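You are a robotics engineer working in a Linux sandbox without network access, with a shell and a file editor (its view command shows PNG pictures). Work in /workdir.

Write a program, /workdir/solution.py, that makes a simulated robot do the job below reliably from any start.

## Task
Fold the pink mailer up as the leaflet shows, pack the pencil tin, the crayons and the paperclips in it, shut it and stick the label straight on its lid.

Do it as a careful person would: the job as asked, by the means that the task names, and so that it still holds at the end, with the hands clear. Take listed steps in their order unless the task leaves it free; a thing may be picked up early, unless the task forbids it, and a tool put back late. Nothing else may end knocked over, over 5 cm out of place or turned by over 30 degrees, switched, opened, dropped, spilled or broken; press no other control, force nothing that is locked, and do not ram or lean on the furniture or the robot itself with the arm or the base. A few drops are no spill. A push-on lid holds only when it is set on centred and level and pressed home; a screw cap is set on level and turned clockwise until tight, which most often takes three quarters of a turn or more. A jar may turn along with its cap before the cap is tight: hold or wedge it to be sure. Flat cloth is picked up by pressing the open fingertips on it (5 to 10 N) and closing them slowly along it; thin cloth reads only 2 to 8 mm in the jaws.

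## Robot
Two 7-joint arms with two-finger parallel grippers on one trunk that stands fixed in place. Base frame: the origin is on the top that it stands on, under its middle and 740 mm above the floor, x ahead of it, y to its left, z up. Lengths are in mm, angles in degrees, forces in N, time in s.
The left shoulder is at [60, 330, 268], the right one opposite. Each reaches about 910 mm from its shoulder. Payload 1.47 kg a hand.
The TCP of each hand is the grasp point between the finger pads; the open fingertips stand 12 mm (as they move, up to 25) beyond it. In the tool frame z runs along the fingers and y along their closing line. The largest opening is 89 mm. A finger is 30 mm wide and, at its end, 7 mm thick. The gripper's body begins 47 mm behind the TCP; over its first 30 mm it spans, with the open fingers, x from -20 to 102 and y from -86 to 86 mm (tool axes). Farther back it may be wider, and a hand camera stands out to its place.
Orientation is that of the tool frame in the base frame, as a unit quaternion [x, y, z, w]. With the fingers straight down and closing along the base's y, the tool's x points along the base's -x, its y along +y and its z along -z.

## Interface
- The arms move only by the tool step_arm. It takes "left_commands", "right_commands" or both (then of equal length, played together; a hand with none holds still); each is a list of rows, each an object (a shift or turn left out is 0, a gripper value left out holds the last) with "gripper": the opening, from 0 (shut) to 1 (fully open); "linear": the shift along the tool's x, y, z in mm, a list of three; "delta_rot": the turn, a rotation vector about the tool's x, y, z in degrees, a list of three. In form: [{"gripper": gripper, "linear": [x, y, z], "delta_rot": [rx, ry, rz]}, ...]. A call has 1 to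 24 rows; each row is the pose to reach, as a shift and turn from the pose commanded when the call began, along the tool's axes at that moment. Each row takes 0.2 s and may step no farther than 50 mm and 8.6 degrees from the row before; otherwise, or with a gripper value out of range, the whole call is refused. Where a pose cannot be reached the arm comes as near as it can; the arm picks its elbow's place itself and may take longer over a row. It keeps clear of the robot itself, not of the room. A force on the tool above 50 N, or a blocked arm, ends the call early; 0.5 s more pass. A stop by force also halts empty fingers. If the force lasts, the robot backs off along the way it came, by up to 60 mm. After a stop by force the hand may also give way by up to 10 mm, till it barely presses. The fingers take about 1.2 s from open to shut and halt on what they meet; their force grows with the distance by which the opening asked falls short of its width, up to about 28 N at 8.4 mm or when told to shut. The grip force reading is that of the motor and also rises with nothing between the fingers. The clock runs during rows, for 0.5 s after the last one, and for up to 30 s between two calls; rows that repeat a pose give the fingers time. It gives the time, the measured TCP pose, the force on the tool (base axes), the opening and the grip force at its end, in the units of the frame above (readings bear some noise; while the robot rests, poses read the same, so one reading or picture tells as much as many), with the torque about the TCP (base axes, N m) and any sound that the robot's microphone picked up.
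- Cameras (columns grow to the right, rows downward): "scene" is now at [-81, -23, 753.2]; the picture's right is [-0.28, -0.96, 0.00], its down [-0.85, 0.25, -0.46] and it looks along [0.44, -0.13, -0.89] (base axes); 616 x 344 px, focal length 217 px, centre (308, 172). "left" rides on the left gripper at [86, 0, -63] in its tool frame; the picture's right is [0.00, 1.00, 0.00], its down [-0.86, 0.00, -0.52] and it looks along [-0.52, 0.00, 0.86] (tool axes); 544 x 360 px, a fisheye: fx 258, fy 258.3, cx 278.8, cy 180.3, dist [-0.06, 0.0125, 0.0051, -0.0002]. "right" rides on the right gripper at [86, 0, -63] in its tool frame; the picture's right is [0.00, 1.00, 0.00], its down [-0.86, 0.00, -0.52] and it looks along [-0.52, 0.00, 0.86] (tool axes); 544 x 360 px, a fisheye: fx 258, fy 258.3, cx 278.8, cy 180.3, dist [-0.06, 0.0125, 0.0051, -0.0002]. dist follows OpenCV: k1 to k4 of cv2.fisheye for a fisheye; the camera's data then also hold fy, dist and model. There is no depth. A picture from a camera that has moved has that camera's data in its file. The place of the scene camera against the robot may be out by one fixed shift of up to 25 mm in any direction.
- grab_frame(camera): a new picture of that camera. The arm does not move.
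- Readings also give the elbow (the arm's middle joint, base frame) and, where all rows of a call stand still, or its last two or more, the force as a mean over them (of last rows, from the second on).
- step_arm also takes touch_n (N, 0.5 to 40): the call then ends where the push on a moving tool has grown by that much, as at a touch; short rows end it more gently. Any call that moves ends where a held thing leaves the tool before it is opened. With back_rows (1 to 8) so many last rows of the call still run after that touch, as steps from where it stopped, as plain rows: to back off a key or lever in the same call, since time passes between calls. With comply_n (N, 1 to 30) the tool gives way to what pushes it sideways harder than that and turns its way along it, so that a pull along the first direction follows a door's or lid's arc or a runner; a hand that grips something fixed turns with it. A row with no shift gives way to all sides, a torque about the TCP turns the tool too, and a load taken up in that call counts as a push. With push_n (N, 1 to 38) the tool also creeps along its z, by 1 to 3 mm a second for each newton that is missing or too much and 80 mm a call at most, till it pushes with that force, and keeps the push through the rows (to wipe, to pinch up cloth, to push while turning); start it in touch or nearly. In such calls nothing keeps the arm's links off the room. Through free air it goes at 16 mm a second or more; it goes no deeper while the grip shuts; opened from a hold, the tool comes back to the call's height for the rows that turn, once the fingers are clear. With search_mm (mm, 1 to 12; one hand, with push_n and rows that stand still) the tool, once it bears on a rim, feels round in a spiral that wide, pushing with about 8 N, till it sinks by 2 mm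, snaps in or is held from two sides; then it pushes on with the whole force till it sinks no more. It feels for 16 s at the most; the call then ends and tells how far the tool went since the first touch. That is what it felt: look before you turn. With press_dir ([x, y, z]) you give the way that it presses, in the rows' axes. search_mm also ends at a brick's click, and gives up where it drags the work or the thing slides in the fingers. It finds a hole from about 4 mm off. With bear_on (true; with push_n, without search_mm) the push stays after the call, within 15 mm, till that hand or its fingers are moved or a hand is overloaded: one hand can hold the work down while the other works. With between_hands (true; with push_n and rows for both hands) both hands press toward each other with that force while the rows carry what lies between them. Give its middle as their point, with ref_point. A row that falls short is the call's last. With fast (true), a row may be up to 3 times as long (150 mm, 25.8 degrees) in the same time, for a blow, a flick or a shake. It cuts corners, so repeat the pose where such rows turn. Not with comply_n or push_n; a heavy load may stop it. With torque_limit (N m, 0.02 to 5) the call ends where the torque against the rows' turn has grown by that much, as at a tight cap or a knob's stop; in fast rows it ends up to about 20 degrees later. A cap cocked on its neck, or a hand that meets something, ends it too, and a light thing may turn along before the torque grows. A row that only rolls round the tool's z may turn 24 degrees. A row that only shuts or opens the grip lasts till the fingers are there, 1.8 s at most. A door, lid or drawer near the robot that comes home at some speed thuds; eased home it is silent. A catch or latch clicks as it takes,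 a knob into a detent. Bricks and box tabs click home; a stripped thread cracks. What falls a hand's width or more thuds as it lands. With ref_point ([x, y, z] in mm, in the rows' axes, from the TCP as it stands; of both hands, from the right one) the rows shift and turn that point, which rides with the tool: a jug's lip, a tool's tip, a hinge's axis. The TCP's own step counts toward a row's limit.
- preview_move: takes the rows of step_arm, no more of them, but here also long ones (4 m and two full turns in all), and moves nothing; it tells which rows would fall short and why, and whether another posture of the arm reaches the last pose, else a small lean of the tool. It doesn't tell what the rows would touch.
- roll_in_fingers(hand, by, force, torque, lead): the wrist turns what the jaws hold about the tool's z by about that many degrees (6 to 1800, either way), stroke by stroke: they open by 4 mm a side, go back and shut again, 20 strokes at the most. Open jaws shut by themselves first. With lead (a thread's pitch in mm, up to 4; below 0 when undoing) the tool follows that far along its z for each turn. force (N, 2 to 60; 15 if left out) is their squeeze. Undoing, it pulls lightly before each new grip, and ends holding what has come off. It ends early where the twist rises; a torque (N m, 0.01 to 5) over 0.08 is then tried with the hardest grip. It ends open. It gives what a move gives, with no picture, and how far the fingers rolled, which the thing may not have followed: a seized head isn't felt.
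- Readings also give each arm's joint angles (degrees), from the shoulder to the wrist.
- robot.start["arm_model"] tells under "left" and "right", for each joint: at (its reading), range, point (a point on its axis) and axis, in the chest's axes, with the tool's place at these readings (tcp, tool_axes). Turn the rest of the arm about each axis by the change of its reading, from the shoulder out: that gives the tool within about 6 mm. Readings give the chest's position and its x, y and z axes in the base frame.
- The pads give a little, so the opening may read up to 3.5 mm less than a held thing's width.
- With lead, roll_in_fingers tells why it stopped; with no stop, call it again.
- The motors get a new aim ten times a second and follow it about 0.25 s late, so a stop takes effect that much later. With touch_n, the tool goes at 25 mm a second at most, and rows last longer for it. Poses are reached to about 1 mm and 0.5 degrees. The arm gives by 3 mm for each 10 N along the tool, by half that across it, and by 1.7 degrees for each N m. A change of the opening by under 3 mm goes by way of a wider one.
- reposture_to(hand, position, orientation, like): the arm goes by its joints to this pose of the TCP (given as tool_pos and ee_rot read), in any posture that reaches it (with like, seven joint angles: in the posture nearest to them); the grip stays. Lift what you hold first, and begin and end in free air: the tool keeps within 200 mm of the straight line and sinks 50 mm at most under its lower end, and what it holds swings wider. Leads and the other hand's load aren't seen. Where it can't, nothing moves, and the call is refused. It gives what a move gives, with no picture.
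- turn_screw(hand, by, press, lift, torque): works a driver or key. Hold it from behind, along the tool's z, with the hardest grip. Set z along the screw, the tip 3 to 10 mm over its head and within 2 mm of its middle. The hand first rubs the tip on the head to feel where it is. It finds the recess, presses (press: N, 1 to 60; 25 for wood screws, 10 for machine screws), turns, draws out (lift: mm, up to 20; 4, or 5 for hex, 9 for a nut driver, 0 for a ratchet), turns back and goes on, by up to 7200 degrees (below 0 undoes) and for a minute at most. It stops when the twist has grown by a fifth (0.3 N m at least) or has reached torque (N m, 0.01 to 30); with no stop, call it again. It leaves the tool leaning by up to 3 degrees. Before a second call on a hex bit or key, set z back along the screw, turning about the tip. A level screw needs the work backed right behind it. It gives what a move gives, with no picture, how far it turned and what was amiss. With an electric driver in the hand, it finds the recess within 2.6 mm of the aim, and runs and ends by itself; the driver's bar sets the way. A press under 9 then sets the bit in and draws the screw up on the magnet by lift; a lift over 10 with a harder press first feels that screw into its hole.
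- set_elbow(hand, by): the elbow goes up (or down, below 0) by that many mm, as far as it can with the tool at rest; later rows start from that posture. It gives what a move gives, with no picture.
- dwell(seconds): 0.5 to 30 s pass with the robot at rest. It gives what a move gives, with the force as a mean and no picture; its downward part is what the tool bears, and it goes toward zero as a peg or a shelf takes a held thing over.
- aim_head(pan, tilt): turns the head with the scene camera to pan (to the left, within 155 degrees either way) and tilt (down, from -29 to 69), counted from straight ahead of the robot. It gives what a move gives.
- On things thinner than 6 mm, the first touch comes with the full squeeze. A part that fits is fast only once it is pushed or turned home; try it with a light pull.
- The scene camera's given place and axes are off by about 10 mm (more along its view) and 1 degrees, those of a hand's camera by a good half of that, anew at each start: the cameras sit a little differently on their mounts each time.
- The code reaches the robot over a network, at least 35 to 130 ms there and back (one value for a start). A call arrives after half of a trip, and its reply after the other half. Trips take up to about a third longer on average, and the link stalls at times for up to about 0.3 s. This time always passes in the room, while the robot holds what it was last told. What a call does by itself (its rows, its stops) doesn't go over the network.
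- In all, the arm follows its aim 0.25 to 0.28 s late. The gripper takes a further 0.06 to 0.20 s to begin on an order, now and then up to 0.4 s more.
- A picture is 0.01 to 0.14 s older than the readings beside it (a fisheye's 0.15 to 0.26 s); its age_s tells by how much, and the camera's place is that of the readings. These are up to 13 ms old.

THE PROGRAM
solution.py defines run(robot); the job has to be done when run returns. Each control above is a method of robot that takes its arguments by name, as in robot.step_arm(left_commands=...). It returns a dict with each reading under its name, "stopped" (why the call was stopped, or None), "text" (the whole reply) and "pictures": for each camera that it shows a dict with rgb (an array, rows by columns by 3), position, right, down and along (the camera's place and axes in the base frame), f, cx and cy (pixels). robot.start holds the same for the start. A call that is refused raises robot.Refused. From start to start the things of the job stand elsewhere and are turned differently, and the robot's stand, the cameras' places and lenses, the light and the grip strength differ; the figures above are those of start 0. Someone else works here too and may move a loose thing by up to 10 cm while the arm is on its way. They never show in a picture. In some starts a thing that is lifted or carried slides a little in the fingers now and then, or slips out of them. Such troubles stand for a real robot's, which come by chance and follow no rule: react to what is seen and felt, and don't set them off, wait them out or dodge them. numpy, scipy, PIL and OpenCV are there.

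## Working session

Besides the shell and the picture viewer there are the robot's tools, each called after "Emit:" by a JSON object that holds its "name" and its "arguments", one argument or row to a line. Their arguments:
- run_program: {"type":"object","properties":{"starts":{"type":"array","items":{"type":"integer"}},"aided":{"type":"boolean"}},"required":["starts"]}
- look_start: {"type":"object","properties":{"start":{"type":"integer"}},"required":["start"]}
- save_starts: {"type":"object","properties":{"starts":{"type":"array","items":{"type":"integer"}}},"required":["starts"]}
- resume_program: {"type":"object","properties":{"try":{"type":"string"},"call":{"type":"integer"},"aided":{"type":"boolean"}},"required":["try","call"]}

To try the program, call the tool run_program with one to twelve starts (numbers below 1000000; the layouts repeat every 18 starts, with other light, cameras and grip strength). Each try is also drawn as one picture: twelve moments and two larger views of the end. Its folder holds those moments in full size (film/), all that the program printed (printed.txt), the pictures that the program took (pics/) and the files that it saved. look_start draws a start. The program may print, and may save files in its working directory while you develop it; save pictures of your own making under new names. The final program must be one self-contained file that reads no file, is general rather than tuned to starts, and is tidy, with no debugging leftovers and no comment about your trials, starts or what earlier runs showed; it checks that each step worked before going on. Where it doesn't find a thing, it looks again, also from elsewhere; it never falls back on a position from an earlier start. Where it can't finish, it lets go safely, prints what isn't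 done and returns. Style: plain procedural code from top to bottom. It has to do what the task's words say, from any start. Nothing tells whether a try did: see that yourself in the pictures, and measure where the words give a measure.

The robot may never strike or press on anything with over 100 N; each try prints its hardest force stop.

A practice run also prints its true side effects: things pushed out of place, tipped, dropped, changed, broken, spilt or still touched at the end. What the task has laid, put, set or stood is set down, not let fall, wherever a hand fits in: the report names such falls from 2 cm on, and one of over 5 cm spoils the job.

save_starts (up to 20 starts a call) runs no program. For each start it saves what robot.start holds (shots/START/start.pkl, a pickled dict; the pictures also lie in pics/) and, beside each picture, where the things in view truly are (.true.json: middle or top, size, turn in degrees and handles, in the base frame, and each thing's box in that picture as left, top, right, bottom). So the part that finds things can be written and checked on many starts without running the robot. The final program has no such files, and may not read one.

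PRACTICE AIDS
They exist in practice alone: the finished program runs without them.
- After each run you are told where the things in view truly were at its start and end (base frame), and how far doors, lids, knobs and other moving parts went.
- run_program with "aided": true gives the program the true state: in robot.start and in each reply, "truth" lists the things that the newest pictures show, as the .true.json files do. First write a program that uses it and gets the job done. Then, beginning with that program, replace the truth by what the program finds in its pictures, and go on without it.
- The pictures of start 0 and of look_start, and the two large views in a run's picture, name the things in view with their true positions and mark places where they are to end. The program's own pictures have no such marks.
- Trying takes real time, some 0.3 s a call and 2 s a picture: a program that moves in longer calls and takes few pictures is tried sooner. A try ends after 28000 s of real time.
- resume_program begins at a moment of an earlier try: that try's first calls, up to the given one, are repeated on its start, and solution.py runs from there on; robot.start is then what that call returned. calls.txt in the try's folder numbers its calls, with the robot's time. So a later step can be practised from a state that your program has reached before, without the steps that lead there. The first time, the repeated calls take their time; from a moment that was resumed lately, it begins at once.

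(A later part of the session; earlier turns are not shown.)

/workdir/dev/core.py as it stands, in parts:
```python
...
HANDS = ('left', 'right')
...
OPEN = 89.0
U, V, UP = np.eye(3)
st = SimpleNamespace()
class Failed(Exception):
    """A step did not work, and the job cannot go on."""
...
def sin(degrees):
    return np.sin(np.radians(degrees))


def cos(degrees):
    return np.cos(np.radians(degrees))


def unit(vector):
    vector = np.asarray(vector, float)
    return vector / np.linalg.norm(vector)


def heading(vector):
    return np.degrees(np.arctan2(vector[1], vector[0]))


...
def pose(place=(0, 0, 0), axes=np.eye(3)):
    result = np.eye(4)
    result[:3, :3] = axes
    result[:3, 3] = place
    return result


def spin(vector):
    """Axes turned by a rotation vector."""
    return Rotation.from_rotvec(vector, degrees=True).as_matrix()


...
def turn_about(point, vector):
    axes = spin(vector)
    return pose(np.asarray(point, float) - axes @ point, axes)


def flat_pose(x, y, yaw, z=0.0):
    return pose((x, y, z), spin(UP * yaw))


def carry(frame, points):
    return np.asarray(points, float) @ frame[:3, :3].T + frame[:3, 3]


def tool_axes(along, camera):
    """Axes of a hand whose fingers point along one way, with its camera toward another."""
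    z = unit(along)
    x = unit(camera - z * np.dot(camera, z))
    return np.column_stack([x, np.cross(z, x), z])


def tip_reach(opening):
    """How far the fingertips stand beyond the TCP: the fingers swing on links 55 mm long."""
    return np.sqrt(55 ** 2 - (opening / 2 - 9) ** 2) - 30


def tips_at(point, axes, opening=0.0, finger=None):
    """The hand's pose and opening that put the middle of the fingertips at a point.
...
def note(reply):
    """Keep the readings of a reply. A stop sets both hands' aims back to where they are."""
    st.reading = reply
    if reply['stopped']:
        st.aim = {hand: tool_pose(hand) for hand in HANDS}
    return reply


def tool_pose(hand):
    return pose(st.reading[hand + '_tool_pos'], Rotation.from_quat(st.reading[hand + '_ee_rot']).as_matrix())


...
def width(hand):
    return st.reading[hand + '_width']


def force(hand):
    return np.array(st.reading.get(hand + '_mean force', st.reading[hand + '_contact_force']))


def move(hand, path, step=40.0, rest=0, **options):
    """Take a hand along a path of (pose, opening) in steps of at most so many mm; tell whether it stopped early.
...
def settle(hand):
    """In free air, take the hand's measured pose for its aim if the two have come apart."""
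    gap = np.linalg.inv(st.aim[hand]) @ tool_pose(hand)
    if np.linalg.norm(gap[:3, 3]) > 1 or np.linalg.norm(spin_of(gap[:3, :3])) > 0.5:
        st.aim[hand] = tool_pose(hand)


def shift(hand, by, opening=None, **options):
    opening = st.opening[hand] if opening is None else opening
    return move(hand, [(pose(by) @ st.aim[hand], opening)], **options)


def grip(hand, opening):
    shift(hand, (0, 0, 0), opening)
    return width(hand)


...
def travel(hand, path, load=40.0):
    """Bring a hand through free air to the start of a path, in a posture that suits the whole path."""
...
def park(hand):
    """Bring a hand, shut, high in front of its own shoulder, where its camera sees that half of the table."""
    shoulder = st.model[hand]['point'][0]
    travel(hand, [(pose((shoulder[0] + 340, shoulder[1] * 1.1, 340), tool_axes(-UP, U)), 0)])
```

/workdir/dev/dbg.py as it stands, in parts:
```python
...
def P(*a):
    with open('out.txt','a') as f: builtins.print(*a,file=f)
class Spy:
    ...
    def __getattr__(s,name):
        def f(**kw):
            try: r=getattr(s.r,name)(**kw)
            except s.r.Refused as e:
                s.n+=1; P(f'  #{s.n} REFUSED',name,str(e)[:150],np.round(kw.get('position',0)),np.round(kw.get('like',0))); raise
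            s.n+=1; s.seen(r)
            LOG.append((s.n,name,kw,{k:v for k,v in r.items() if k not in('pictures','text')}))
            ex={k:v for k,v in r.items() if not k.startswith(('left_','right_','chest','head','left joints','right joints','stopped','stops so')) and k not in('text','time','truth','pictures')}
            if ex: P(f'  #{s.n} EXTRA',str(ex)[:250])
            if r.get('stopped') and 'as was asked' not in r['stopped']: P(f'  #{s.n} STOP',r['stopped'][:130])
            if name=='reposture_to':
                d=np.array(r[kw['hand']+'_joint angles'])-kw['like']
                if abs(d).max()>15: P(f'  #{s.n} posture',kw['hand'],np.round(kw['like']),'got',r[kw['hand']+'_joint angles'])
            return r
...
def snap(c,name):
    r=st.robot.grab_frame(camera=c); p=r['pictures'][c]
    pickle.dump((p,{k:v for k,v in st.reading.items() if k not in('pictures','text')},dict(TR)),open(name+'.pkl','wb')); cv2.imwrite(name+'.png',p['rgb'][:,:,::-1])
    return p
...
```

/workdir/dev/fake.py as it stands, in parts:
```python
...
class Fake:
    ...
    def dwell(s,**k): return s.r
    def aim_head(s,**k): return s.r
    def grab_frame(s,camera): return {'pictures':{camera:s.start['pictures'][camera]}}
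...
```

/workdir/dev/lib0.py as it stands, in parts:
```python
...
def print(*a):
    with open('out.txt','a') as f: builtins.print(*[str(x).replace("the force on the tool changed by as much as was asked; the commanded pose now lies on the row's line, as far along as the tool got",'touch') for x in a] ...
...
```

```bash
cd /workdir && sed -i "s/'text','time','truth','pictures')}/'text','time','truth','pictures','taken')}/" dev/dbg.py && cat >> dev/dbg.py <<'E'
FLAT={'pink mailer':(0,0),'front wall':(0,-64),'back wall':(0,64),'right outer wall':(108,0),'left outer wall':(-108,0)}
def true_frame():
    now=st.robot.t; A=[];B=[];w=0
    for n,uv in FLAT.items():
        if n in TR and TR[n]['t']==now:
            A.append(complex(*uv)); B.append(complex(*TR[n].get('pivot',TR[n]['centre'])[:2]))
            if 'axis' in TR[n]: w+=4000*complex(*TR[n]['axis'][:2])/(complex(*uv)/abs(complex(*uv))*-1j)
    if not A: return None
    A=np.array(A);B=np.array(B); w+=np.sum((B-B.mean())*np.conj(A-A.mean()))
    if TR['pink mailer']['t']==now: w+=3000*np.exp(1j*np.radians(TR['pink mailer']['yaw']))
    w/=abs(w); c=B.mean()-w*A.mean()
    return flat_pose(c.real,c.imag,np.degrees(np.angle(w)))
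SH={'front wall':'F','back wall':'B','lid':'L','tuck flap':'T'}
for _s in('left','right'):
    for _n,_k in (('front ear','fe'),('back ear','be'),('outer wall','o'),('wall top','t'),('inner wall','i'),('lid wing','w')): SH[_s+' '+_n]=('+' if _s=='right' else '-')+_k
def D(tag):
    now=st.robot.t; T=true_frame(); B=getattr(st,'mailer',np.eye(4)); s=''
    if T is not None: E=np.linalg.inv(B)@T; s=f"d({E[0,3]:.1f},{E[1,3]:.1f},{heading(E[:,0]):.1f})"
    m=TR.get('pink mailer')
    if m and m['t']==now and (m['tilt'] or m['centre'][2]>2): s+=f" z{m['centre'][2]:.0f} tilt{m['tilt']}"
    a=' '.join(f"{k}{TR[n]['now']:.0f}{'' if TR[n]['t']==now else '?'}" for n,k in SH.items() if n in TR and abs(TR[n]['now'])>1)
    f=' '.join(h[0].upper()+str((B[:3,:3].T@force(h)).round(1).tolist()).replace(' ','')+f'w{width(h):.0f}' for h in HANDS)
    P(f"#{st.robot.n} {now:.0f}s {tag} {s} {a} {f}")
def slow(hand,path,tag,every=1,**kw):
    for i in range(0,len(path),every):
        r=move(hand,path[i:i+every],rest=2,**kw); D(f'{tag}{i}')
    return r
E
cat > dev/job.py <<'E'

# ---------------------------------------------------------------- folding

def mailer_blocks():
    return [(st.mailer @ pose(middle), half, 0) for middle, half in st.bulk]


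def on_mailer(*path):
    return [(st.mailer @ target, opening) for target, opening in path]


def above(waypoint, height):
    return pose(height * UP) @ waypoint[0], waypoint[1]


def hand_on(side):
    """The hand that works at the mailer's +u end (side 1) or its -u end (side -1)."""
    return 'left' if side * st.mailer[1, 0] > 0 else 'right'


def fingertips(hand):
    return carry(tool_pose(hand), (0, 0, tip_reach(width(hand))))


def hold_down(hand, spot, axes, newtons):
    """Press on the mailer with shut fingers, and keep pressing."""
    corner = 15 * abs(axes[2, 0]) + 7 * abs(axes[2, 1])
    down, = on_mailer(tips_at(spot + corner * UP, axes))
    travel(hand, [above(down, 130), down])
    move(hand, [above(down, 8)])
    if not move(hand, [above(down, -6)], step=3, touch_n=3):
        raise Failed('the fingers did not meet the mailer')
    shift(hand, (0, 0, 0), rest=4, push_n=newtons, bear_on=True, press_dir=(-axes[2]).tolist())


def let_up(hand, height=130):
    shift(hand, 25 * UP, step=12)
    settle(hand)
    shift(hand, (height - 25) * UP)


def at_edge(flap, angle, lean, depth=0.0, bite=0.0):
    """The open hand with the inside of one finger against the free edge of a flap that stands at an angle.

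    The finger leans outward, reaches past the edge by depth and aims into it by bite.
    """
    along = np.cross(flap.out, UP)
    axes = spin(-along * (angle + lean)) @ tool_axes(-UP, along * np.sign(along @ flap.camera))
    target, opening = tips_at(flap.edge - bite * flap.out + depth * axes[:, 2], axes, OPEN, flap.out - UP)
    return st.mailer @ turn_about(flap.hinge, flap.axis * angle) @ target, opening


def make_flap(hinge, edge, out, camera):
    return SimpleNamespace(hinge=np.array([*hinge, 1.5]), axis=np.cross(unit([*hinge, 0]), UP),
                           edge=np.array([*edge, 0.7]), out=unit([*out, 0]), camera=camera)


def prise_up(hand, flap, bite, angle):
    """Lift a flat flap by the friction of one fingertip on its edge, far enough for its crease to take a set."""
    start = at_edge(flap, 0, 3, bite=-8)
    travel(hand, [above(start, 110), start, at_edge(flap, angle, 3), at_edge(flap, 90, 0)])
    move(hand, [above(start, 4)], rest=1)
    sag = (st.aim[hand] - tool_pose(hand))[2, 3]
    move(hand, [above(start, sag)], rest=2); D(f'low sag {sag:.1f} {(start[0]-tool_pose(hand))[2,3]:.1f}')
    if not move(hand, [above(at_edge(flap, 0, 3, bite=10), sag)], step=3, touch_n=2.5):
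        raise Failed('no edge')
    found = (at_edge(flap, 0, 3)[0] - tool_pose(hand))[:3, 3] @ st.mailer[:3, :3] @ flap.out
    D(f'edge {found:.1f}')
    move(hand, [above(at_edge(flap, a, 3, bite=found + bite), sag) for a in np.linspace(0, angle, 7)], step=25, rest=2)
    D('prised')
    move(hand, [at_edge(flap, angle, 3, bite=found - 8)], rest=2); D('free')


def sweep_up(hand, flap, start, end, lean, depth):
    def at(angle):
        return at_edge(flap, angle, max(min(lean, 90 - angle), -10), depth)
    away = st.mailer[:3, :3] @ flap.out
    clear = pose(12 * away) @ at(start)[0], OPEN
    move(hand, [above(clear, 35), clear], rest=2); D('behind')
    slow(hand, [at(angle) for angle in np.linspace(start, end, 12)], 'sweep', 3, step=20)


def front_wall_grip(u, angle, opening, lean=0):
    target, opening = tips_at((u, -64, 50), tool_axes(-UP * cos(lean) - np.sign(u) * U * sin(lean), np.sign(u) * U), 3)[0], opening
    return st.mailer @ turn_about((0, -64, 1.5), U * (90 - angle)) @ target, opening

E
cat > dev/x2.py <<'E'
def locate():
    st.robot.grab_frame(camera='scene'); st.mailer=true_frame()
def main():
    st.bulk=[]
    for h in sorted(HANDS,key=lambda h:-abs(tool_pose(h)[1,3])): park(h)
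    note(st.robot.aim_head(pan=0,tilt=65)); locate()
    s=1 if st.mailer[1,3]*st.mailer[1,0]>0 else -1
    w,h=hand_on(s),hand_on(-s)
    hold_down(h,np.array([s*25,40,3]),tool_axes(-UP*cos(30)+s*U*sin(30),-s*U),28); D('hold')
    fl=make_flap((0,-64),(s*30,-139),(0,-1),s*U)
    prise_up(w,fl,9,42)
    fl=make_flap((0,-64),(s*75,-139),(0,-1),s*U)
    sweep_up(w,fl,24,88,28,20)
    move(w,[front_wall_grip(s*75,80,OPEN)]); grip(w,0); D('pinch')
    let_up(h); park(h); locate()
    goal=flat_pose(330,-97,90); rel=np.linalg.inv(st.mailer)@st.aim[w]
    move(w,[(goal@rel,0)],step=15); st.mailer=goal; D('slid')
    grip(w,50); shift(w,100*UP); locate(); D('left')
    s=-s; w,h=hand_on(s),hand_on(-s)
    st.bulk=[((0,-75,40),(165,15,40))]
    hold_down(h,np.array([-s*20,4,3]),tool_axes(-UP*cos(20)+V*sin(20)+s*U*0.2,-s*U),25); D('hold')
    fl=make_flap((0,64),(s*128,252.2),(s*0.33,0.94),s*U)
    prise_up(w,fl,5,44)
    snap('scene','a')
    sweep_up(w,fl,22,109,12,22)
    snap('scene','b')
    move(w,[at_edge(fl,a,0,22) for a in (100,90,80)],rest=2); D('back')
    shift(w,60*UP,rest=2); D('up')
E
./b core job dbg x2
```

```text
14:02:51
```

Emit:
{"name": "run_program", "arguments": {
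  "starts": [0],
  "aided": true
}}

```text
start 0: the program ran to its end; ended at 63 s after 39 calls; force stops 0; side effects: order box is still touched; picture: runs/015_start0/film.png
truly, at the start (base frame, mm): pink mailer middle [274.0, -97.0, 2.0], turned 91.0 degrees; pencil tin middle [30.0, -553.0, 8.0], turned -59.0 degrees; pink mailer inside top [270.0, -97.0, 3.0], turned 91.0 degrees; crayons middle [338.0, -481.0, 9.0], turned -88.0 degrees; paperclips middle [189.0, -430.0, 8.0], turned 61.0 degrees; label middle [266.0, 286.0, 75.0], turned 62.0 degrees; pink mailer front wall middle [376.0, -94.0, 2.0], turned to 0.0 degrees (shut 90.0, open 0.0); pink mailer right front ear middle [371.0, 39.0, 2.0], turned to -0.0 degrees (shut 90.0, open 0.0); pink mailer right outer wall middle [271.0, 49.0, 2.0], turned to -0.0 degrees (shut 90.0, open 0.0); pink mailer left front ear middle [378.0, -228.0, 2.0], turned to -0.0 degrees (shut 90.0, open 0.0); pink mailer right wall top middle [270.0, 90.0, 2.0], turned to 0.0 degrees (shut 90.0, open 0.0); pink mailer right inner wall middle [269.0, 130.0, 2.0], turned to 0.0 degrees (shut 90.0, open 0.0); pink mailer left outer wall middle [278.0, -243.0, 2.0], turned to -0.0 degrees (shut 90.0, open 0.0); pink mailer back wall middle [173.0, -100.0, 2.0], turned to -0.0 degrees (shut 90.0, open 0.0); pink mailer right back ear middle [171.0, 34.0, 2.0], turned to 0.0 degrees (shut 90.0, open 0.0); pink mailer left wall top middle [279.0, -284.0, 2.0], turned to 0.0 degrees (shut 90.0, open 0.0)
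truly, at the end (base frame, mm): pink mailer middle [275.0, -98.0, 2.0], turned 91.0 degrees; pencil tin middle [30.0, -553.0, 8.0], turned -59.0 degrees; pink mailer inside top [271.0, -98.0, 3.0], turned 91.0 degrees; crayons middle [338.0, -481.0, 9.0], turned -88.0 degrees; paperclips middle [189.0, -430.0, 8.0], turned 61.0 degrees; label middle [266.0, 286.0, 75.0], turned 62.0 degrees; pink mailer front wall middle [375.0, -95.0, 9.0], turned to 12.2 degrees (shut 90.0, open 0.0); pink mailer back wall middle [173.0, -100.0, 2.0], turned to 0.0 degrees (shut 90.0, open 0.0); pink mailer left outer wall middle [278.0, -243.0, 2.0], turned to 0.0 degrees (shut 90.0, open 0.0); pink mailer left front ear middle [378.0, -229.0, 9.0], turned to -0.0 degrees (shut 90.0, open 0.0); pink mailer left back ear middle [178.0, -234.0, 2.0], turned to 0.0 degrees (shut 90.0, open 0.0); pink mailer left wall top middle [280.0, -284.0, 2.0], turned to -0.0 degrees (shut 90.0, open 0.0); pink mailer right outer wall middle [271.0, 48.0, 2.0], turned to 0.0 degrees (shut 90.0, open 0.0); pink mailer right front ear middle [370.0, 39.0, 9.0], turned to -0.0 degrees (shut 90.0, open 0.0); pink mailer right back ear middle [171.0, 34.0, 2.0], turned to 0.0 degrees (shut 90.0, open 0.0); pink mailer left inner wall middle [281.0, -325.0, 2.0], turned to -0.0 degrees (shut 90.0, open 0.0)
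truly, parts that move: pink mailer front wall turns from 90 (shut) to 0 (open) degrees: 0 at the start, 0 to 41.1 on the way, 12.2 at the end; pink mailer right front ear turns from 90 (shut) to 0 (open) degrees: -0 at the start, -0 to -0 on the way, -0 at the end; pink mailer right outer wall turns from 90 (shut) to 0 (open) degrees: -0 at the start, -0 to -0 on the way, 0 at the end; pink mailer left front ear turns from 90 (shut) to 0 (open) degrees: -0 at the start, -0 to -0 on the way, -0 at the end; pink mailer right wall top turns from 90 (shut) to 0 (open) degrees: 0 at the start, 0 to 0 on the way, -0 at the end; pink mailer right inner wall turns from 90 (shut) to 0 (open) degrees: 0 at the start, 0 to 0 on the way, 0 at the end; pink mailer left outer wall turns from 90 (shut) to 0 (open) degrees: -0 at the start, -0 to -0 on the way, 0 at the end; pink mailer back wall turns from 90 (shut) to 0 (open) degrees: -0 at the start, -0 to -0 on the way, 0 at the end
```

```bash
cd /workdir; ./o
```

```text
14:04
runs/015_start0
#10 19s hold d(-0.1,-0.8,-0.1)  L[8.1,2.5,24.4]w0 R[-0.0,0.0,-0.1]w0
#14 27s low sag -0.2 -0.5 d(-0.5,-0.8,-0.2)  L[8.3,2.8,28.0]w0 R[0.2,0.0,0.0]w88
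#15 29s edge -0.3 d(-0.5,-0.8,-0.2)  L[7.2,3.5,29.0]w0 R[-0.4,-1.3,-0.3]w89
#16 31s prised d(-0.5,-0.4,-0.1) F41 L[7.8,2.9,27.6]w0 R[-2.0,-9.6,3.5]w89
#17 32s free d(-0.7,-0.4,-0.1) F15 L[7.8,2.8,27.8]w0 R[-0.1,0.3,0.3]w88
#18 34s behind d(-0.7,-0.6,-0.1) F6 L[7.8,2.8,28.0]w0 R[-0.3,-0.4,0.2]w89
#19 36s sweep0 d(-0.7,-0.8,-0.2) F12 L[6.8,2.8,27.0]w0 R[0.1,0.2,0.0]w88
#20 37s sweep3 d(-0.7,-0.8,-0.2) F12 L[7.0,2.9,27.4]w0 R[0.2,0.2,0.2]w88
#21 39s sweep6 d(-0.7,-0.8,-0.2) F12 L[6.7,3.0,27.3]w0 R[0.4,-0.2,-0.0]w88
#22 40s sweep9 d(-0.7,-0.8,-0.2) F12 L[6.7,2.6,27.5]w0 R[0.1,0.3,0.0]w88
#24 43s pinch d(-0.7,-0.8,-0.2) F12 L[6.5,2.8,27.3]w0 R[0.0,-0.0,0.0]w0
#31 53s slid d(-0.6,55.2,1.4) F12 L[-0.2,0.3,0.3]w0 R[-0.1,-1.0,-0.2]w0
#34 56s left d(-0.0,0.0,0.0) F12 L[0.0,0.6,0.5]w0 R[0.0,0.5,0.2]w50
#39 63s hold d(-0.0,0.0,0.0) F12 L[-0.0,0.4,-0.1]w0 R[-2.6,5.0,21.2]w0
Traceback (most recent call last):
  File "solution.py", line 474, in run
    try: main()
         ~~~~^^
  File "solution.py", line 528, in main
    prise_up(w,fl,5,44)
    ~~~~~~~~^^^^^^^^^^^
  File "solution.py", line 408, in prise_up
    travel(hand, [above(start, 110), start, at_edge(flap, angle, 3), at_edge(flap, 90, 0)])
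    ~~~~~~^^^^^^^^^^^^^^^^^^^^^^^^^^^^^^^^^^^^^^^^^^^^^^^^^^^^^^^^^^^^^^^^^^^^^^^^^^^^^^^^^
  File "solution.py", line 333, in travel
    raise Failed(f'the {hand} hand cannot reach its work')
<run_path>.Failed: the left hand cannot reach its work

end 63.1 real 70 cpu 1
```

```bash
cd /workdir && cat > dev/x3.py <<'E'
def main():
    st.bulk=[]; st.mailer=true_frame(); s=-1; w='right'
    fl=make_flap((0,-64),(s*30,-139),(0,-1),s*U)
    move(w, [at_edge(fl, a, 3, bite=9) for a in np.linspace(0, 45, 7)], step=25, rest=2); D('prised')
    for a in (40,35,30,25,20):
        move(w,[at_edge(fl,a,3,bite=7)],rest=2); D(f'back {a}')
    move(w,[at_edge(fl,20,3,bite=-10)],rest=2); D('free')
    a0=TR['front wall']['now']
    fl=make_flap((0,-64),(s*75,-139),(0,-1),s*U)
    def at(a,d=20): return at_edge(fl,a,max(min(28,90-a),-10),min(d,(75*sin(a)-4)/cos(28)))
    c=pose(st.mailer[:3,:3]@fl.out*18)@at(a0)[0],OPEN
    move(w,[above(c,15),c],rest=2); D('behind')
    move(w,[at(a) for a in np.linspace(a0,60,8)],step=20,rest=2); D('60')
    for a in (75,90,85,80,75,70,60,50,40,60,90):
        move(w,[at(a)],step=10,rest=3); D(f'a {a}')
    for i in range(3): note(st.robot.dwell(seconds=3)); D('wait')
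    for a in (80,70,60,50,80,105,115,100,90,80,70,60):
        move(w,[at(a)],step=10,rest=3); D(f'a {a}')
E
./b core job dbg x3
```

```text
14:07:19
```

Emit:
{"name": "resume_program", "arguments": {
  "try": "015_start0",
  "call": 15,
  "aided": true
}}

```text
start 0: the program ran to its end; ended at 89 s after 35 calls; force stops 1, the hardest at 50 N; side effects: order box is still touched; picture: runs/016_start0/film.png
truly, at the start (base frame, mm): pink mailer middle [274.0, -97.0, 2.0], turned 91.0 degrees; pencil tin middle [30.0, -553.0, 8.0], turned -59.0 degrees; pink mailer inside top [270.0, -97.0, 3.0], turned 91.0 degrees; crayons middle [338.0, -481.0, 9.0], turned -88.0 degrees; paperclips middle [189.0, -430.0, 8.0], turned 61.0 degrees; label middle [266.0, 286.0, 75.0], turned 62.0 degrees; pink mailer front wall middle [376.0, -94.0, 2.0], turned to 0.0 degrees (shut 90.0, open 0.0); pink mailer right front ear middle [371.0, 39.0, 2.0], turned to -0.0 degrees (shut 90.0, open 0.0); pink mailer right outer wall middle [271.0, 49.0, 2.0], turned to -0.0 degrees (shut 90.0, open 0.0); pink mailer left front ear middle [378.0, -228.0, 2.0], turned to -0.0 degrees (shut 90.0, open 0.0); pink mailer right wall top middle [270.0, 90.0, 2.0], turned to 0.0 degrees (shut 90.0, open 0.0); pink mailer right inner wall middle [269.0, 130.0, 2.0], turned to 0.0 degrees (shut 90.0, open 0.0); pink mailer left outer wall middle [278.0, -243.0, 2.0], turned to -0.0 degrees (shut 90.0, open 0.0); pink mailer back wall middle [173.0, -100.0, 2.0], turned to -0.0 degrees (shut 90.0, open 0.0); pink mailer right back ear middle [171.0, 34.0, 2.0], turned to 0.0 degrees (shut 90.0, open 0.0); pink mailer left wall top middle [279.0, -284.0, 2.0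], turned to 0.0 degrees (shut 90.0, open 0.0)
truly, at the end (base frame, mm): pink mailer middle [271.0, -97.0, 2.0], turned 91.0 degrees; pencil tin middle [30.0, -553.0, 8.0], turned -59.0 degrees; pink mailer inside top [267.0, -97.0, 3.0], turned 91.0 degrees; crayons middle [338.0, -481.0, 9.0], turned -88.0 degrees; paperclips middle [189.0, -430.0, 8.0], turned 61.0 degrees; label middle [266.0, 286.0, 75.0], turned 62.0 degrees; pink mailer back wall middle [170.0, -100.0, 2.0], turned to 0.0 degrees (shut 90.0, open 0.0); pink mailer left front ear middle [374.0, -229.0, 2.0], turned to 0.0 degrees (shut 90.0, open 0.0); pink mailer front wall middle [373.0, -95.0, 2.0], turned to -0.0 degrees (shut 90.0, open 0.0); pink mailer left outer wall middle [275.0, -243.0, 2.0], turned to 0.0 degrees (shut 90.0, open 0.0); pink mailer left back ear middle [174.0, -233.0, 2.0], turned to 0.0 degrees (shut 90.0, open 0.0); pink mailer left wall top middle [275.0, -284.0, 2.0], turned to -0.0 degrees (shut 90.0, open 0.0); pink mailer right back ear middle [168.0, 34.0, 2.0], turned to 0.0 degrees (shut 90.0, open 0.0); pink mailer right outer wall middle [268.0, 49.0, 2.0], turned to 0.0 degrees (shut 90.0, open 0.0); pink mailer lid middle [70.0, -102.0, 2.0], turned to -0.0 degrees (shut 90.0, open 0.0); pink mailer left inner wall middle [276.0, -324.0, 2.0], turned to 0.0 degrees (shut 90.0, open 0.0)
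truly, parts that move: pink mailer front wall turns from 90 (shut) to 0 (open) degrees: 0 at the start, 0 to 0.5 on the way, -0 at the end; pink mailer right front ear turns from 90 (shut) to 0 (open) degrees: -0 at the start, -0 to -0 on the way, -0 at the end; pink mailer right outer wall turns from 90 (shut) to 0 (open) degrees: -0 at the start, -0 to -0 on the way, 0 at the end; pink mailer left front ear turns from 90 (shut) to 0 (open) degrees: -0 at the start, -0 to -0 on the way, 0 at the end; pink mailer right wall top turns from 90 (shut) to 0 (open) degrees: 0 at the start, 0 to 0 on the way, 0 at the end; pink mailer right inner wall turns from 90 (shut) to 0 (open) degrees: 0 at the start, 0 to 0 on the way, 0 at the end; pink mailer left outer wall turns from 90 (shut) to 0 (open) degrees: -0 at the start, -0 to -0 on the way, 0 at the end; pink mailer back wall turns from 90 (shut) to 0 (open) degrees: -0 at the start, -0 to -0 on the way, 0 at the end
```

```bash
cd /workdir; ./o
```

```text
14:09
runs/016_start0
  #1 STOP stopped in row 3 (left hand): the force on the tool passed its limit at 50 N (the readings are from after the stop); the commanded
#1 30s prised d(0.1,3.0,-0.2)  L[-0.5,-0.5,-0.3]w0 R[-0.3,-0.4,-1.2]w88
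#2 31s back 40 d(0.1,3.0,-0.2)  L[0.3,-0.2,1.1]w0 R[-0.2,0.2,0.1]w88
#3 32s back 35 d(0.1,3.0,-0.2)  L[0.0,-0.4,0.6]w0 R[0.0,-0.2,-0.2]w88
#4 33s back 30 d(0.1,3.0,-0.2)  L[0.2,0.1,0.4]w0 R[0.1,-0.1,-0.2]w88
#5 34s back 25 d(0.1,3.0,-0.2)  L[0.2,0.2,0.7]w0 R[0.2,-0.3,-0.4]w88
#6 36s back 20 d(0.1,3.0,-0.2)  L[0.2,-0.0,0.7]w0 R[-0.1,-0.2,-0.3]w88
#7 37s free d(0.1,3.0,-0.2)  L[0.2,-0.2,0.6]w0 R[0.2,-0.1,0.3]w88
#8 39s behind d(0.1,3.0,-0.2)  L[0.3,0.3,0.6]w0 R[0.2,-0.3,-0.1]w88
#9 41s 60 d(0.1,3.0,-0.2)  L[-0.3,-0.1,0.5]w0 R[-0.1,0.3,0.3]w88
#10 43s a 75 d(0.1,3.0,-0.2)  L[-0.2,-0.1,0.7]w0 R[-0.5,-0.0,0.1]w88
#11 45s a 90 d(0.1,3.0,-0.2)  L[-0.2,-0.1,0.7]w0 R[0.1,-0.1,-0.1]w88
#12 46s a 85 d(0.1,3.0,-0.2)  L[0.1,-0.5,0.7]w0 R[-0.1,-0.2,0.1]w88
#13 48s a 80 d(0.1,3.0,-0.2)  L[0.2,0.2,0.5]w0 R[0.0,0.0,-0.0]w88
#14 49s a 75 d(0.1,3.0,-0.2)  L[0.3,-0.1,0.4]w0 R[-0.2,-0.1,0.1]w88
#15 50s a 70 d(0.1,3.0,-0.2)  L[-0.2,-0.1,0.9]w0 R[0.1,0.1,0.0]w88
#16 52s a 60 d(0.1,3.0,-0.2)  L[0.1,-0.9,1.7]w0 R[0.1,-0.1,0.3]w88
#17 53s a 50 d(0.1,3.0,-0.2)  L[0.2,-1.4,2.9]w0 R[-0.1,0.2,-0.0]w88
#18 55s a 40 d(0.1,3.0,-0.2)  L[-0.2,-1.5,2.6]w0 R[-0.1,-0.1,-0.4]w88
#19 57s a 60 d(0.1,3.0,-0.2)  L[-0.3,-1.3,3.0]w0 R[0.3,0.1,-0.1]w88
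#20 59s a 90 d(0.1,3.0,-0.2)  L[-0.0,-1.2,3.2]w0 R[-0.1,0.2,-0.1]w88
#21 62s wait d(0.1,3.0,-0.2)  L[-0.2,-1.0,3.2]w0 R[-0.1,0.1,-0.0]w88
#22 66s wait d(0.1,3.2,-0.2)  L[-0.0,-0.9,3.3]w0 R[-0.0,-0.0,0.1]w88
#23 70s wait d(0.1,3.2,-0.2)  L[-0.1,-1.1,3.1]w0 R[0.0,0.1,-0.0]w88
#24 71s a 80 d(0.1,3.4,-0.2)  L[-0.1,-0.7,3.3]w0 R[-0.1,-0.2,-0.2]w88
#25 73s a 70 d(0.1,3.4,-0.2)  L[0.1,-0.7,3.1]w0 R[0.3,-0.1,0.0]w88
#26 74s a 60 d(0.1,3.4,-0.2)  L[-0.1,-0.9,3.7]w0 R[0.0,-0.0,0.2]w88
#27 76s a 50 d(0.1,3.4,-0.2)  L[0.3,-0.8,3.6]w0 R[-0.0,-0.2,-0.0]w88
#28 78s a 80 d(0.1,3.4,-0.2)  L[-0.3,-0.9,3.5]w0 R[0.3,0.1,0.1]w88
#29 80s a 105 d(0.1,3.4,-0.2)  L[0.0,-0.6,3.4]w0 R[0.2,0.3,0.1]w88
#30 81s a 115 d(0.1,3.6,-0.2)  L[0.0,-0.7,3.6]w0 R[-0.2,0.1,-0.1]w88
#31 83s a 100 d(0.1,3.6,-0.2)  L[-0.2,-0.7,3.3]w0 R[0.0,-0.2,-0.1]w88
#32 84s a 90 d(0.1,3.6,-0.2)  L[0.1,-0.5,3.4]w0 R[0.1,0.3,0.1]w88
#33 86s a 80 d(0.1,3.6,-0.2)  L[0.1,-0.6,3.5]w0 R[-0.3,-0.3,0.0]w88
#34 87s a 70 d(0.1,3.6,-0.2)  L[-0.0,-0.7,3.5]w0 R[-0.1,0.1,-0.1]w88
#35 89s a 60 d(0.1,3.6,-0.2)  L[-0.0,-0.4,3.8]w0 R[0.0,0.1,-0.2]w88
end 88.9 real 88 cpu 0
```

```bash
cd /workdir; python - <<'E'
import pickle
for run,ids in (('015_start0',(8,9,10,11,14,15,16)),('016_start0',(1,))):
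    L=pickle.load(open(f'runs/{run}/log.pkl','rb'))
    for n,name,kw,r in L:
        if n in ids: print(n,name,r['time'],{k[5:]:v for k,v in r.items() if k.startswith('left_') and k[5:8] in('too','con','sti','wri','ee_')},r['stopped'])
print(L[0][2]['right_commands'][:4])
E
tail -5 runs/016_start0/printed.txt; head -20 runs/016_start0/calls.txt | tail -7
```

```text
8 step_arm 16.2 {'tool_pos': [234.7, -110.3, 38.9], 'ee_rot': [0.675, 0.692, -0.179, 0.185], 'contact_force': [0.0, 0.4, -0.2], 'wrist_torque': [0.02, 0.01, -0.01]} None
9 step_arm 17.7 {'tool_pos': [234.5, -110.6, 31.7], 'ee_rot': [0.675, 0.692, -0.179, 0.185], 'contact_force': [-0.5, 0.8, 1.1], 'wrist_torque': [0.03, 0.03, -0.03]} stopped in row 5 (left hand): the force on the tool changed by as much as was asked; the commanded pose now lies on the row's line, as far along as the tool got
10 step_arm 19.3 {'tool_pos': [234.5, -111.0, 30.9], 'ee_rot': [0.675, 0.69, -0.179, 0.188], 'contact_force': [-3.1, 9.0, 28.9], 'still pressing with': 28, 'wrist_torque': [0.29, 0.13, -0.02]} None
11 step_arm 21.3 {'tool_pos': [234.5, -111.1, 30.9], 'ee_rot': [0.675, 0.691, -0.179, 0.189], 'contact_force': [-2.8, 8.7, 27.8], 'still pressing with': 28, 'wrist_torque': [0.28, 0.08, -0.02]} None
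14 step_arm 27.1 {'tool_pos': [234.6, -111.2, 30.9], 'ee_rot': [0.675, 0.69, -0.179, 0.188], 'contact_force': [-2.7, 8.6, 28.2], 'still pressing with': 28, 'wrist_torque': [0.25, 0.09, -0.03]} None
15 step_arm 28.6 {'tool_pos': [234.6, -111.3, 30.9], 'ee_rot': [0.675, 0.69, -0.179, 0.188], 'contact_force': [-3.7, 7.1, 29.0], 'still pressing with': 28, 'wrist_torque': [0.22, 0.07, 0.03]} stopped in row 5 (right hand): the force on the tool changed by as much as was asked; the commanded pose now lies on the row's line, as far along as the tool got
16 step_arm 31.0 {'tool_pos': [234.5, -111.4, 30.9], 'ee_rot': [0.675, 0.69, -0.179, 0.188], 'contact_force': [-3.2, 7.8, 28.4], 'still pressing with': 28, 'wrist_torque': [0.24, 0.09, -0.01]} None
1 step_arm 29.6 {'tool_pos': [235.1, -110.8, 31.5], 'ee_rot': [0.675, 0.69, -0.178, 0.189], 'contact_force': [0.5, -0.5, -0.3], 'wrist_torque': [-0.02, 0.03, 0.04]} stopped in row 3 (left hand): the force on the tool passed its limit at 50 N (the readings are from after the stop); the commanded pose is now the measured one
[{'linear': [0.886316323755409, 8.503467308344625, 0.5114940367808742], 'delta_rot': [-0.08164240246163162, 0.029292116611937924, 0.27311554630661816], 'gripper': 1.0}, {'linear': [0.8776142172864638, 9.402017394991958, -8.075464115203694], 'delta_rot': [-0.08164240246163189, 0.029292116611937924, 0.2731155463066181], 'gripper': 1.0}, {'linear': [0.8637046478299908, 11.413690915822144, -16.471671262378734], 'delta_rot': [-0.08164240246163328, 0.0292921166119379, 0.2731155463066181], 'gripper': 1.0}, {'linear': [0.8448256119758355, 14.504067579152547, -24.533465972587678], 'delta_rot': [-0.08164240246163645, 0.029292116611937882, 0.27311554630661816], 'gripper': 1.0}]
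14 27.1 s step_arm
15 28.6 s step_arm
16 29.6 s step_arm
17 31.0 s step_arm
18 32.2 s step_arm
19 33.3 s step_arm
20 34.5 s step_arm
```

```bash
cd /workdir && python - <<'E'
s=open('dev/x3.py').read()
s=s.replace("""    move(w, [at_edge(fl, a, 3, bite=9) for a in np.linspace(0, 45, 7)], step=25, rest=2); D('prised')
""","""    shift('left',(0,0,0),rest=8,push_n=22,bear_on=True,comply_n=2,press_dir=(-st.aim['left'][2,:3]).tolist()); D('hold')
    travel(w,[above(at_edge(fl,0,3,bite=-8),100)]); move(w,[at_edge(fl,0,3,bite=-8)],rest=1)
    move(w, [at_edge(fl,0,3,bite=b) for b in (-3,0,3,6)]+[at_edge(fl, a, 3, bite=9) for a in np.linspace(0, 45, 7)], step=25, rest=2); D('prised')
    if TR['front wall']['now']<20: return
""")
open('dev/x3.py','w').write(s)
E
./b core job dbg x3
```

```text
14:13:31
```

Emit:
{"name": "resume_program", "arguments": {
  "try": "015_start0",
  "call": 9,
  "aided": true
}}

```text
start 0: the program ran to its end; ended at 89 s after 39 calls; force stops 0; side effects: order box is still touched; picture: runs/017_start0/film.png
truly, at the start (base frame, mm): pink mailer middle [274.0, -97.0, 2.0], turned 91.0 degrees; pencil tin middle [30.0, -553.0, 8.0], turned -59.0 degrees; pink mailer inside top [270.0, -97.0, 3.0], turned 91.0 degrees; crayons middle [338.0, -481.0, 9.0], turned -88.0 degrees; paperclips middle [189.0, -430.0, 8.0], turned 61.0 degrees; label middle [266.0, 286.0, 75.0], turned 62.0 degrees; pink mailer front wall middle [376.0, -94.0, 2.0], turned to 0.0 degrees (shut 90.0, open 0.0); pink mailer right front ear middle [371.0, 39.0, 2.0], turned to -0.0 degrees (shut 90.0, open 0.0); pink mailer right outer wall middle [271.0, 49.0, 2.0], turned to -0.0 degrees (shut 90.0, open 0.0); pink mailer left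 front ear middle [378.0, -228.0, 2.0], turned to -0.0 degrees (shut 90.0, open 0.0); pink mailer right wall top middle [270.0, 90.0, 2.0], turned to 0.0 degrees (shut 90.0, open 0.0); pink mailer right inner wall middle [269.0, 130.0, 2.0], turned to 0.0 degrees (shut 90.0, open 0.0); pink mailer left outer wall middle [278.0, -243.0, 2.0], turned to -0.0 degrees (shut 90.0, open 0.0); pink mailer back wall middle [173.0, -100.0, 2.0], turned to -0.0 degrees (shut 90.0, open 0.0); pink mailer right back ear middle [171.0, 34.0, 2.0], turned to 0.0 degrees (shut 90.0, open 0.0); pink mailer left wall top middle [279.0, -284.0, 2.0], turned to 0.0 degrees (shut 90.0, open 0.0)
truly, at the end (base frame, mm): pink mailer middle [273.0, -98.0, 2.0], turned 91.0 degrees; pencil tin middle [30.0, -553.0, 8.0], turned -59.0 degrees; pink mailer inside top [269.0, -98.0, 3.0], turned 91.0 degrees; crayons middle [338.0, -481.0, 9.0], turned -88.0 degrees; paperclips middle [189.0, -430.0, 8.0], turned 61.0 degrees; label middle [266.0, 286.0, 75.0], turned 62.0 degrees; pink mailer back wall middle [171.0, -100.0, 2.0], turned to 0.0 degrees (shut 90.0, open 0.0); pink mailer left front ear middle [357.0, -230.0, 33.0], turned to -0.0 degrees (shut 90.0, open 0.0); pink mailer front wall middle [355.0, -96.0, 34.0], turned to 60.5 degrees (shut 90.0, open 0.0); pink mailer left outer wall middle [276.0, -244.0, 2.0], turned to 0.0 degrees (shut 90.0, open 0.0); pink mailer left back ear middle [176.0, -234.0, 2.0], turned to 0.0 degrees (shut 90.0, open 0.0); pink mailer left wall top middle [277.0, -284.0, 2.0], turned to -0.0 degrees (shut 90.0, open 0.0); pink mailer right back ear middle [170.0, 34.0, 2.0], turned to 0.0 degrees (shut 90.0, open 0.0); pink mailer lid middle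 [71.0, -102.0, 2.0], turned to -0.0 degrees (shut 90.0, open 0.0); pink mailer right outer wall middle [270.0, 48.0, 2.0], turned to 0.1 degrees (shut 90.0, open 0.0); pink mailer left inner wall middle [278.0, -325.0, 2.0], turned to -0.0 degrees (shut 90.0, open 0.0)
truly, parts that move: pink mailer front wall turns from 90 (shut) to 0 (open) degrees: 0 at the start, 0 to 116.7 on the way, 60.5 at the end; pink mailer right front ear turns from 90 (shut) to 0 (open) degrees: -0 at the start, -0 to -0 on the way, -0 at the end; pink mailer right outer wall turns from 90 (shut) to 0 (open) degrees: -0 at the start, -0 to 0.1 on the way, 0.1 at the end; pink mailer left front ear turns from 90 (shut) to 0 (open) degrees: -0 at the start, -0 to -0 on the way, -0 at the end; pink mailer right wall top turns from 90 (shut) to 0 (open) degrees: 0 at the start, 0 to 0 on the way, 0 at the end; pink mailer right inner wall turns from 90 (shut) to 0 (open) degrees: 0 at the start, 0 to 0 on the way, 0 at the end; pink mailer left outer wall turns from 90 (shut) to 0 (open) degrees: -0 at the start, -0 to -0 on the way, 0 at the end; pink mailer back wall turns from 90 (shut) to 0 (open) degrees: -0 at the start, -0 to -0 on the way, 0 at the end
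```

```bash
cd /workdir; ./o
```

```text
14:15
runs/017_start0
#1 20s hold d(-0.0,-0.4,0.0)  L[2.7,1.0,20.0]w0 R[-0.2,-0.1,-0.2]w0
#5 30s prised d(-0.4,1.4,-0.3) F43 L[2.2,2.7,23.4]w0 R[-2.9,-8.7,2.9]w89
#6 31s back 40 d(-0.4,1.4,-0.3) F38 L[2.3,2.6,23.2]w0 R[-2.0,-6.7,2.2]w89
#7 32s back 35 d(-0.4,1.4,-0.3) F34 L[2.4,2.5,23.0]w0 R[-2.5,-5.9,1.5]w89
#8 33s back 30 d(-0.4,1.4,-0.3) F30 L[2.1,2.6,23.1]w0 R[-2.7,-5.5,1.6]w89
#9 34s back 25 d(-0.4,1.4,-0.3) F25 L[2.6,2.8,23.2]w0 R[-0.5,-5.8,2.1]w89
#10 36s back 20 d(-0.4,1.4,-0.3) F20 L[2.2,2.6,23.0]w0 R[-0.5,-6.3,2.0]w89
#11 37s free d(-0.4,1.4,-0.3) F18 L[2.7,3.0,22.8]w0 R[0.2,-0.4,0.0]w89
#12 39s behind d(-0.4,1.4,-0.3) F18 L[2.4,2.6,23.2]w0 R[-0.3,-0.2,-0.2]w89
#13 41s 60 d(-0.4,1.4,-0.3) F58 L[2.3,2.5,23.2]w0 R[0.0,-3.7,-0.2]w89
#14 43s a 75 d(-0.4,1.4,-0.3) F73 L[2.4,2.5,22.8]w0 R[-1.0,-3.4,0.3]w89
#15 45s a 90 d(-0.4,1.4,-0.3) F89 L[2.3,2.7,22.8]w0 R[0.3,-2.8,0.3]w89
#16 46s a 85 d(-0.4,1.4,-0.3) F83 L[2.4,2.6,23.1]w0 R[0.6,-2.3,-0.5]w89
#17 48s a 80 d(-0.4,1.4,-0.3) F79 L[2.6,2.3,23.0]w0 R[0.6,-1.6,-1.3]w89
#18 49s a 75 d(-0.4,1.4,-0.3) F73 L[2.1,2.6,22.7]w0 R[-0.1,-1.6,-0.5]w89
#19 50s a 70 d(-0.4,1.4,-0.3) F69 L[2.1,2.2,23.1]w0 R[0.3,-0.7,-0.9]w89
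#20 52s a 60 d(-0.4,1.4,-0.3) F59 L[2.3,2.7,23.0]w0 R[0.1,-0.8,-0.2]w89
#21 53s a 50 d(-0.4,1.4,-0.3) F49 L[2.2,2.4,22.9]w0 R[0.2,-0.5,-0.5]w89
#22 55s a 40 d(-0.4,1.4,-0.3) F44 L[2.3,2.6,22.8]w0 R[-0.2,-0.2,-0.2]w88
#23 57s a 60 d(-0.4,1.4,-0.3) F59 L[1.9,2.4,23.0]w0 R[-0.4,-0.9,-0.3]w89
#24 59s a 90 d(-0.4,1.4,-0.3) F89 L[2.0,2.1,22.9]w0 R[0.5,-2.7,-1.4]w89
#25 62s wait d(-0.4,1.4,-0.3) F89 L[2.1,2.5,23.1]w0 R[0.4,-2.3,-0.6]w89
#26 66s wait d(-0.6,1.4,-0.3) F89 L[1.9,2.5,23.0]w0 R[0.1,-2.2,-0.5]w89
#27 70s wait d(-0.6,1.4,-0.3) F89 L[1.9,2.5,23.0]w0 R[-0.1,-2.1,-0.3]w89
#28 71s a 80 d(-0.6,1.4,-0.3) F79 L[1.8,2.6,22.9]w0 R[0.6,-1.8,-0.4]w89
#29 73s a 70 d(-0.6,1.4,-0.3) F69 L[1.8,2.8,22.8]w0 R[0.4,-1.0,0.2]w89
#30 74s a 60 d(-0.6,1.4,-0.3) F60 L[2.0,2.8,22.8]w0 R[-0.1,-0.6,-0.2]w89
#31 76s a 50 d(-0.6,1.4,-0.3) F51 L[1.8,2.6,22.9]w0 R[-0.0,0.1,0.1]w88
#32 78s a 80 d(-0.6,1.4,-0.3) F79 L[2.1,2.6,22.8]w0 R[0.0,-1.2,-0.9]w89
#33 80s a 105 d(-0.6,1.4,-0.3) F104 L[1.7,2.3,23.0]w0 R[0.5,-3.3,0.0]w89
#34 81s a 115 d(-0.6,1.4,-0.3) F117 L[1.9,2.3,22.6]w0 R[0.4,-3.1,0.9]w89
#35 83s a 100 d(-0.6,1.4,-0.3) F99 L[2.0,2.8,22.8]w0 R[0.4,-1.7,0.1]w89
#36 84s a 90 d(-0.6,1.4,-0.3) F89 L[1.8,2.6,22.5]w0 R[-0.2,-1.4,0.0]w89
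#37 86s a 80 d(-0.6,1.4,-0.3) F79 L[1.8,2.6,22.4]w0 R[0.0,-0.3,-0.4]w89
#38 87s a 70 d(-0.6,1.4,-0.3) F69 L[1.9,2.4,22.8]w0 R[-0.3,-0.1,-0.2]w88
#39 89s a 60 d(-0.6,1.4,-0.3) F60 L[1.8,2.3,22.6]w0 R[0.1,0.1,0.0]w88
end 88.9 real 87 cpu 1
```

```bash
cd /workdir && cat > dev/x4.py <<'E'
def main():
    st.bulk=[]; st.mailer=true_frame(); s=-1; w='right'
    shift(w,70*UP); grip(w,0)
    def at(a,r=55):
        lean=np.clip(110-a,0,40); ax=tool_axes(-UP*cos(lean)+V*sin(lean),s*U)
        p=np.array([s*80,-64-r*cos(a)-1.5*sin(a),1.5+r*sin(a)-1.5*cos(a)])
        return on_mailer(tips_at(p+7*(V*cos(lean)+UP*sin(lean)),ax))[0]
    move(w,[above(at(50,65),50),at(50,60)]); D('ready')
    cur=55
    for a,hold,wait in ((130,0,0),(130,10,10),(145,0,0),(145,5,0),(145,20,25),(160,0,0),(174,0,0)):
        move(w,[at(b) for b in np.linspace(cur,a,8)],step=25,rest=2); D(f'a {a}')
        if hold: note(st.robot.dwell(seconds=hold)); D(f' held {hold}')
        move(w,[at(b) for b in np.linspace(a,cur,8)],step=25,rest=2); D(' free')
        if wait: note(st.robot.dwell(seconds=wait)); D(f' waited {wait}')
E
./b core job dbg x4
```

```text
14:18:57
```

Emit:
{"name": "resume_program", "arguments": {
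  "try": "017_start0",
  "call": 48,
  "aided": true
}}

```text
start 0: the program ran to its end; ended at 210 s after 22 calls; force stops 1, the hardest at 58 N; side effects: order box is still touched; order box front is still touched; picture: runs/018_start0/film.png
truly, at the start (base frame, mm): pink mailer middle [274.0, -97.0, 2.0], turned 91.0 degrees; pencil tin middle [30.0, -553.0, 8.0], turned -59.0 degrees; pink mailer inside top [270.0, -97.0, 3.0], turned 91.0 degrees; crayons middle [338.0, -481.0, 9.0], turned -88.0 degrees; paperclips middle [189.0, -430.0, 8.0], turned 61.0 degrees; label middle [266.0, 286.0, 75.0], turned 62.0 degrees; pink mailer front wall middle [376.0, -94.0, 2.0], turned to 0.0 degrees (shut 90.0, open 0.0); pink mailer right front ear middle [371.0, 39.0, 2.0], turned to -0.0 degrees (shut 90.0, open 0.0); pink mailer right outer wall middle [271.0, 49.0, 2.0], turned to -0.0 degrees (shut 90.0, open 0.0); pink mailer left front ear middle [378.0, -228.0, 2.0], turned to -0.0 degrees (shut 90.0, open 0.0); pink mailer right wall top middle [270.0, 90.0, 2.0], turned to 0.0 degrees (shut 90.0, open 0.0); pink mailer right inner wall middle [269.0, 130.0, 2.0], turned to 0.0 degrees (shut 90.0, open 0.0); pink mailer left outer wall middle [278.0, -243.0, 2.0], turned to -0.0 degrees (shut 90.0, open 0.0); pink mailer back wall middle [173.0, -100.0, 2.0], turned to -0.0 degrees (shut 90.0, open 0.0); pink mailer right back ear middle [171.0, 34.0, 2.0], turned to 0.0 degrees (shut 90.0, open 0.0); pink mailer left wall top middle [279.0, -284.0, 2.0], turned to 0.0 degrees (shut 90.0, open 0.0)
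truly, at the end (base frame, mm): pink mailer middle [273.0, -98.0, 2.0], turned 91.0 degrees; pencil tin middle [30.0, -553.0, 8.0], turned -59.0 degrees; pink mailer inside top [269.0, -98.0, 3.0], turned 91.0 degrees; crayons middle [338.0, -481.0, 9.0], turned -88.0 degrees; paperclips middle [189.0, -430.0, 8.0], turned 61.0 degrees; label middle [266.0, 286.0, 75.0], turned 62.0 degrees; pink mailer back wall middle [171.0, -100.0, 2.0], turned to 0.0 degrees (shut 90.0, open 0.0); pink mailer left front ear middle [365.0, -230.0, 27.0], turned to -0.0 degrees (shut 90.0, open 0.0); pink mailer front wall middle [363.0, -96.0, 28.0], turned to 45.5 degrees (shut 90.0, open 0.0); pink mailer left back ear middle [176.0, -234.0, 2.0], turned to 0.0 degrees (shut 90.0, open 0.0); pink mailer left outer wall middle [276.0, -244.0, 2.0], turned to 0.0 degrees (shut 90.0, open 0.0); pink mailer right back ear middle [170.0, 34.0, 2.0], turned to 0.0 degrees (shut 90.0, open 0.0); pink mailer lid middle [71.0, -102.0, 2.0], turned to -0.0 degrees (shut 90.0, open 0.0); pink mailer right outer wall middle [270.0, 48.0, 2.0], turned to 0.0 degrees (shut 90.0, open 0.0); pink mailer left wall top middle [277.0, -284.0, 2.0], turned to -0.0 degrees (shut 90.0, open 0.0); pink mailer left inner wall middle [278.0, -325.0, 2.0], turned to -0.0 degrees (shut 90.0, open 0.0)
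truly, parts that move: pink mailer front wall turns from 90 (shut) to 0 (open) degrees: 0 at the start, 0 to 116.7 on the way, 45.5 at the end; pink mailer right front ear turns from 90 (shut) to 0 (open) degrees: -0 at the start, -0 to -0 on the way, -0 at the end; pink mailer right outer wall turns from 90 (shut) to 0 (open) degrees: -0 at the start, -0 to 0.1 on the way, 0 at the end; pink mailer left front ear turns from 90 (shut) to 0 (open) degrees: -0 at the start, -0 to -0 on the way, -0 at the end; pink mailer right wall top turns from 90 (shut) to 0 (open) degrees: 0 at the start, 0 to 0 on the way, 0 at the end; pink mailer right inner wall turns from 90 (shut) to 0 (open) degrees: 0 at the start, 0 to 0 on the way, 0 at the end; pink mailer left outer wall turns from 90 (shut) to 0 (open) degrees: -0 at the start, -0 to 0.1 on the way, 0 at the end; pink mailer back wall turns from 90 (shut) to 0 (open) degrees: -0 at the start, -0 to -0 on the way, 0 at the end
```

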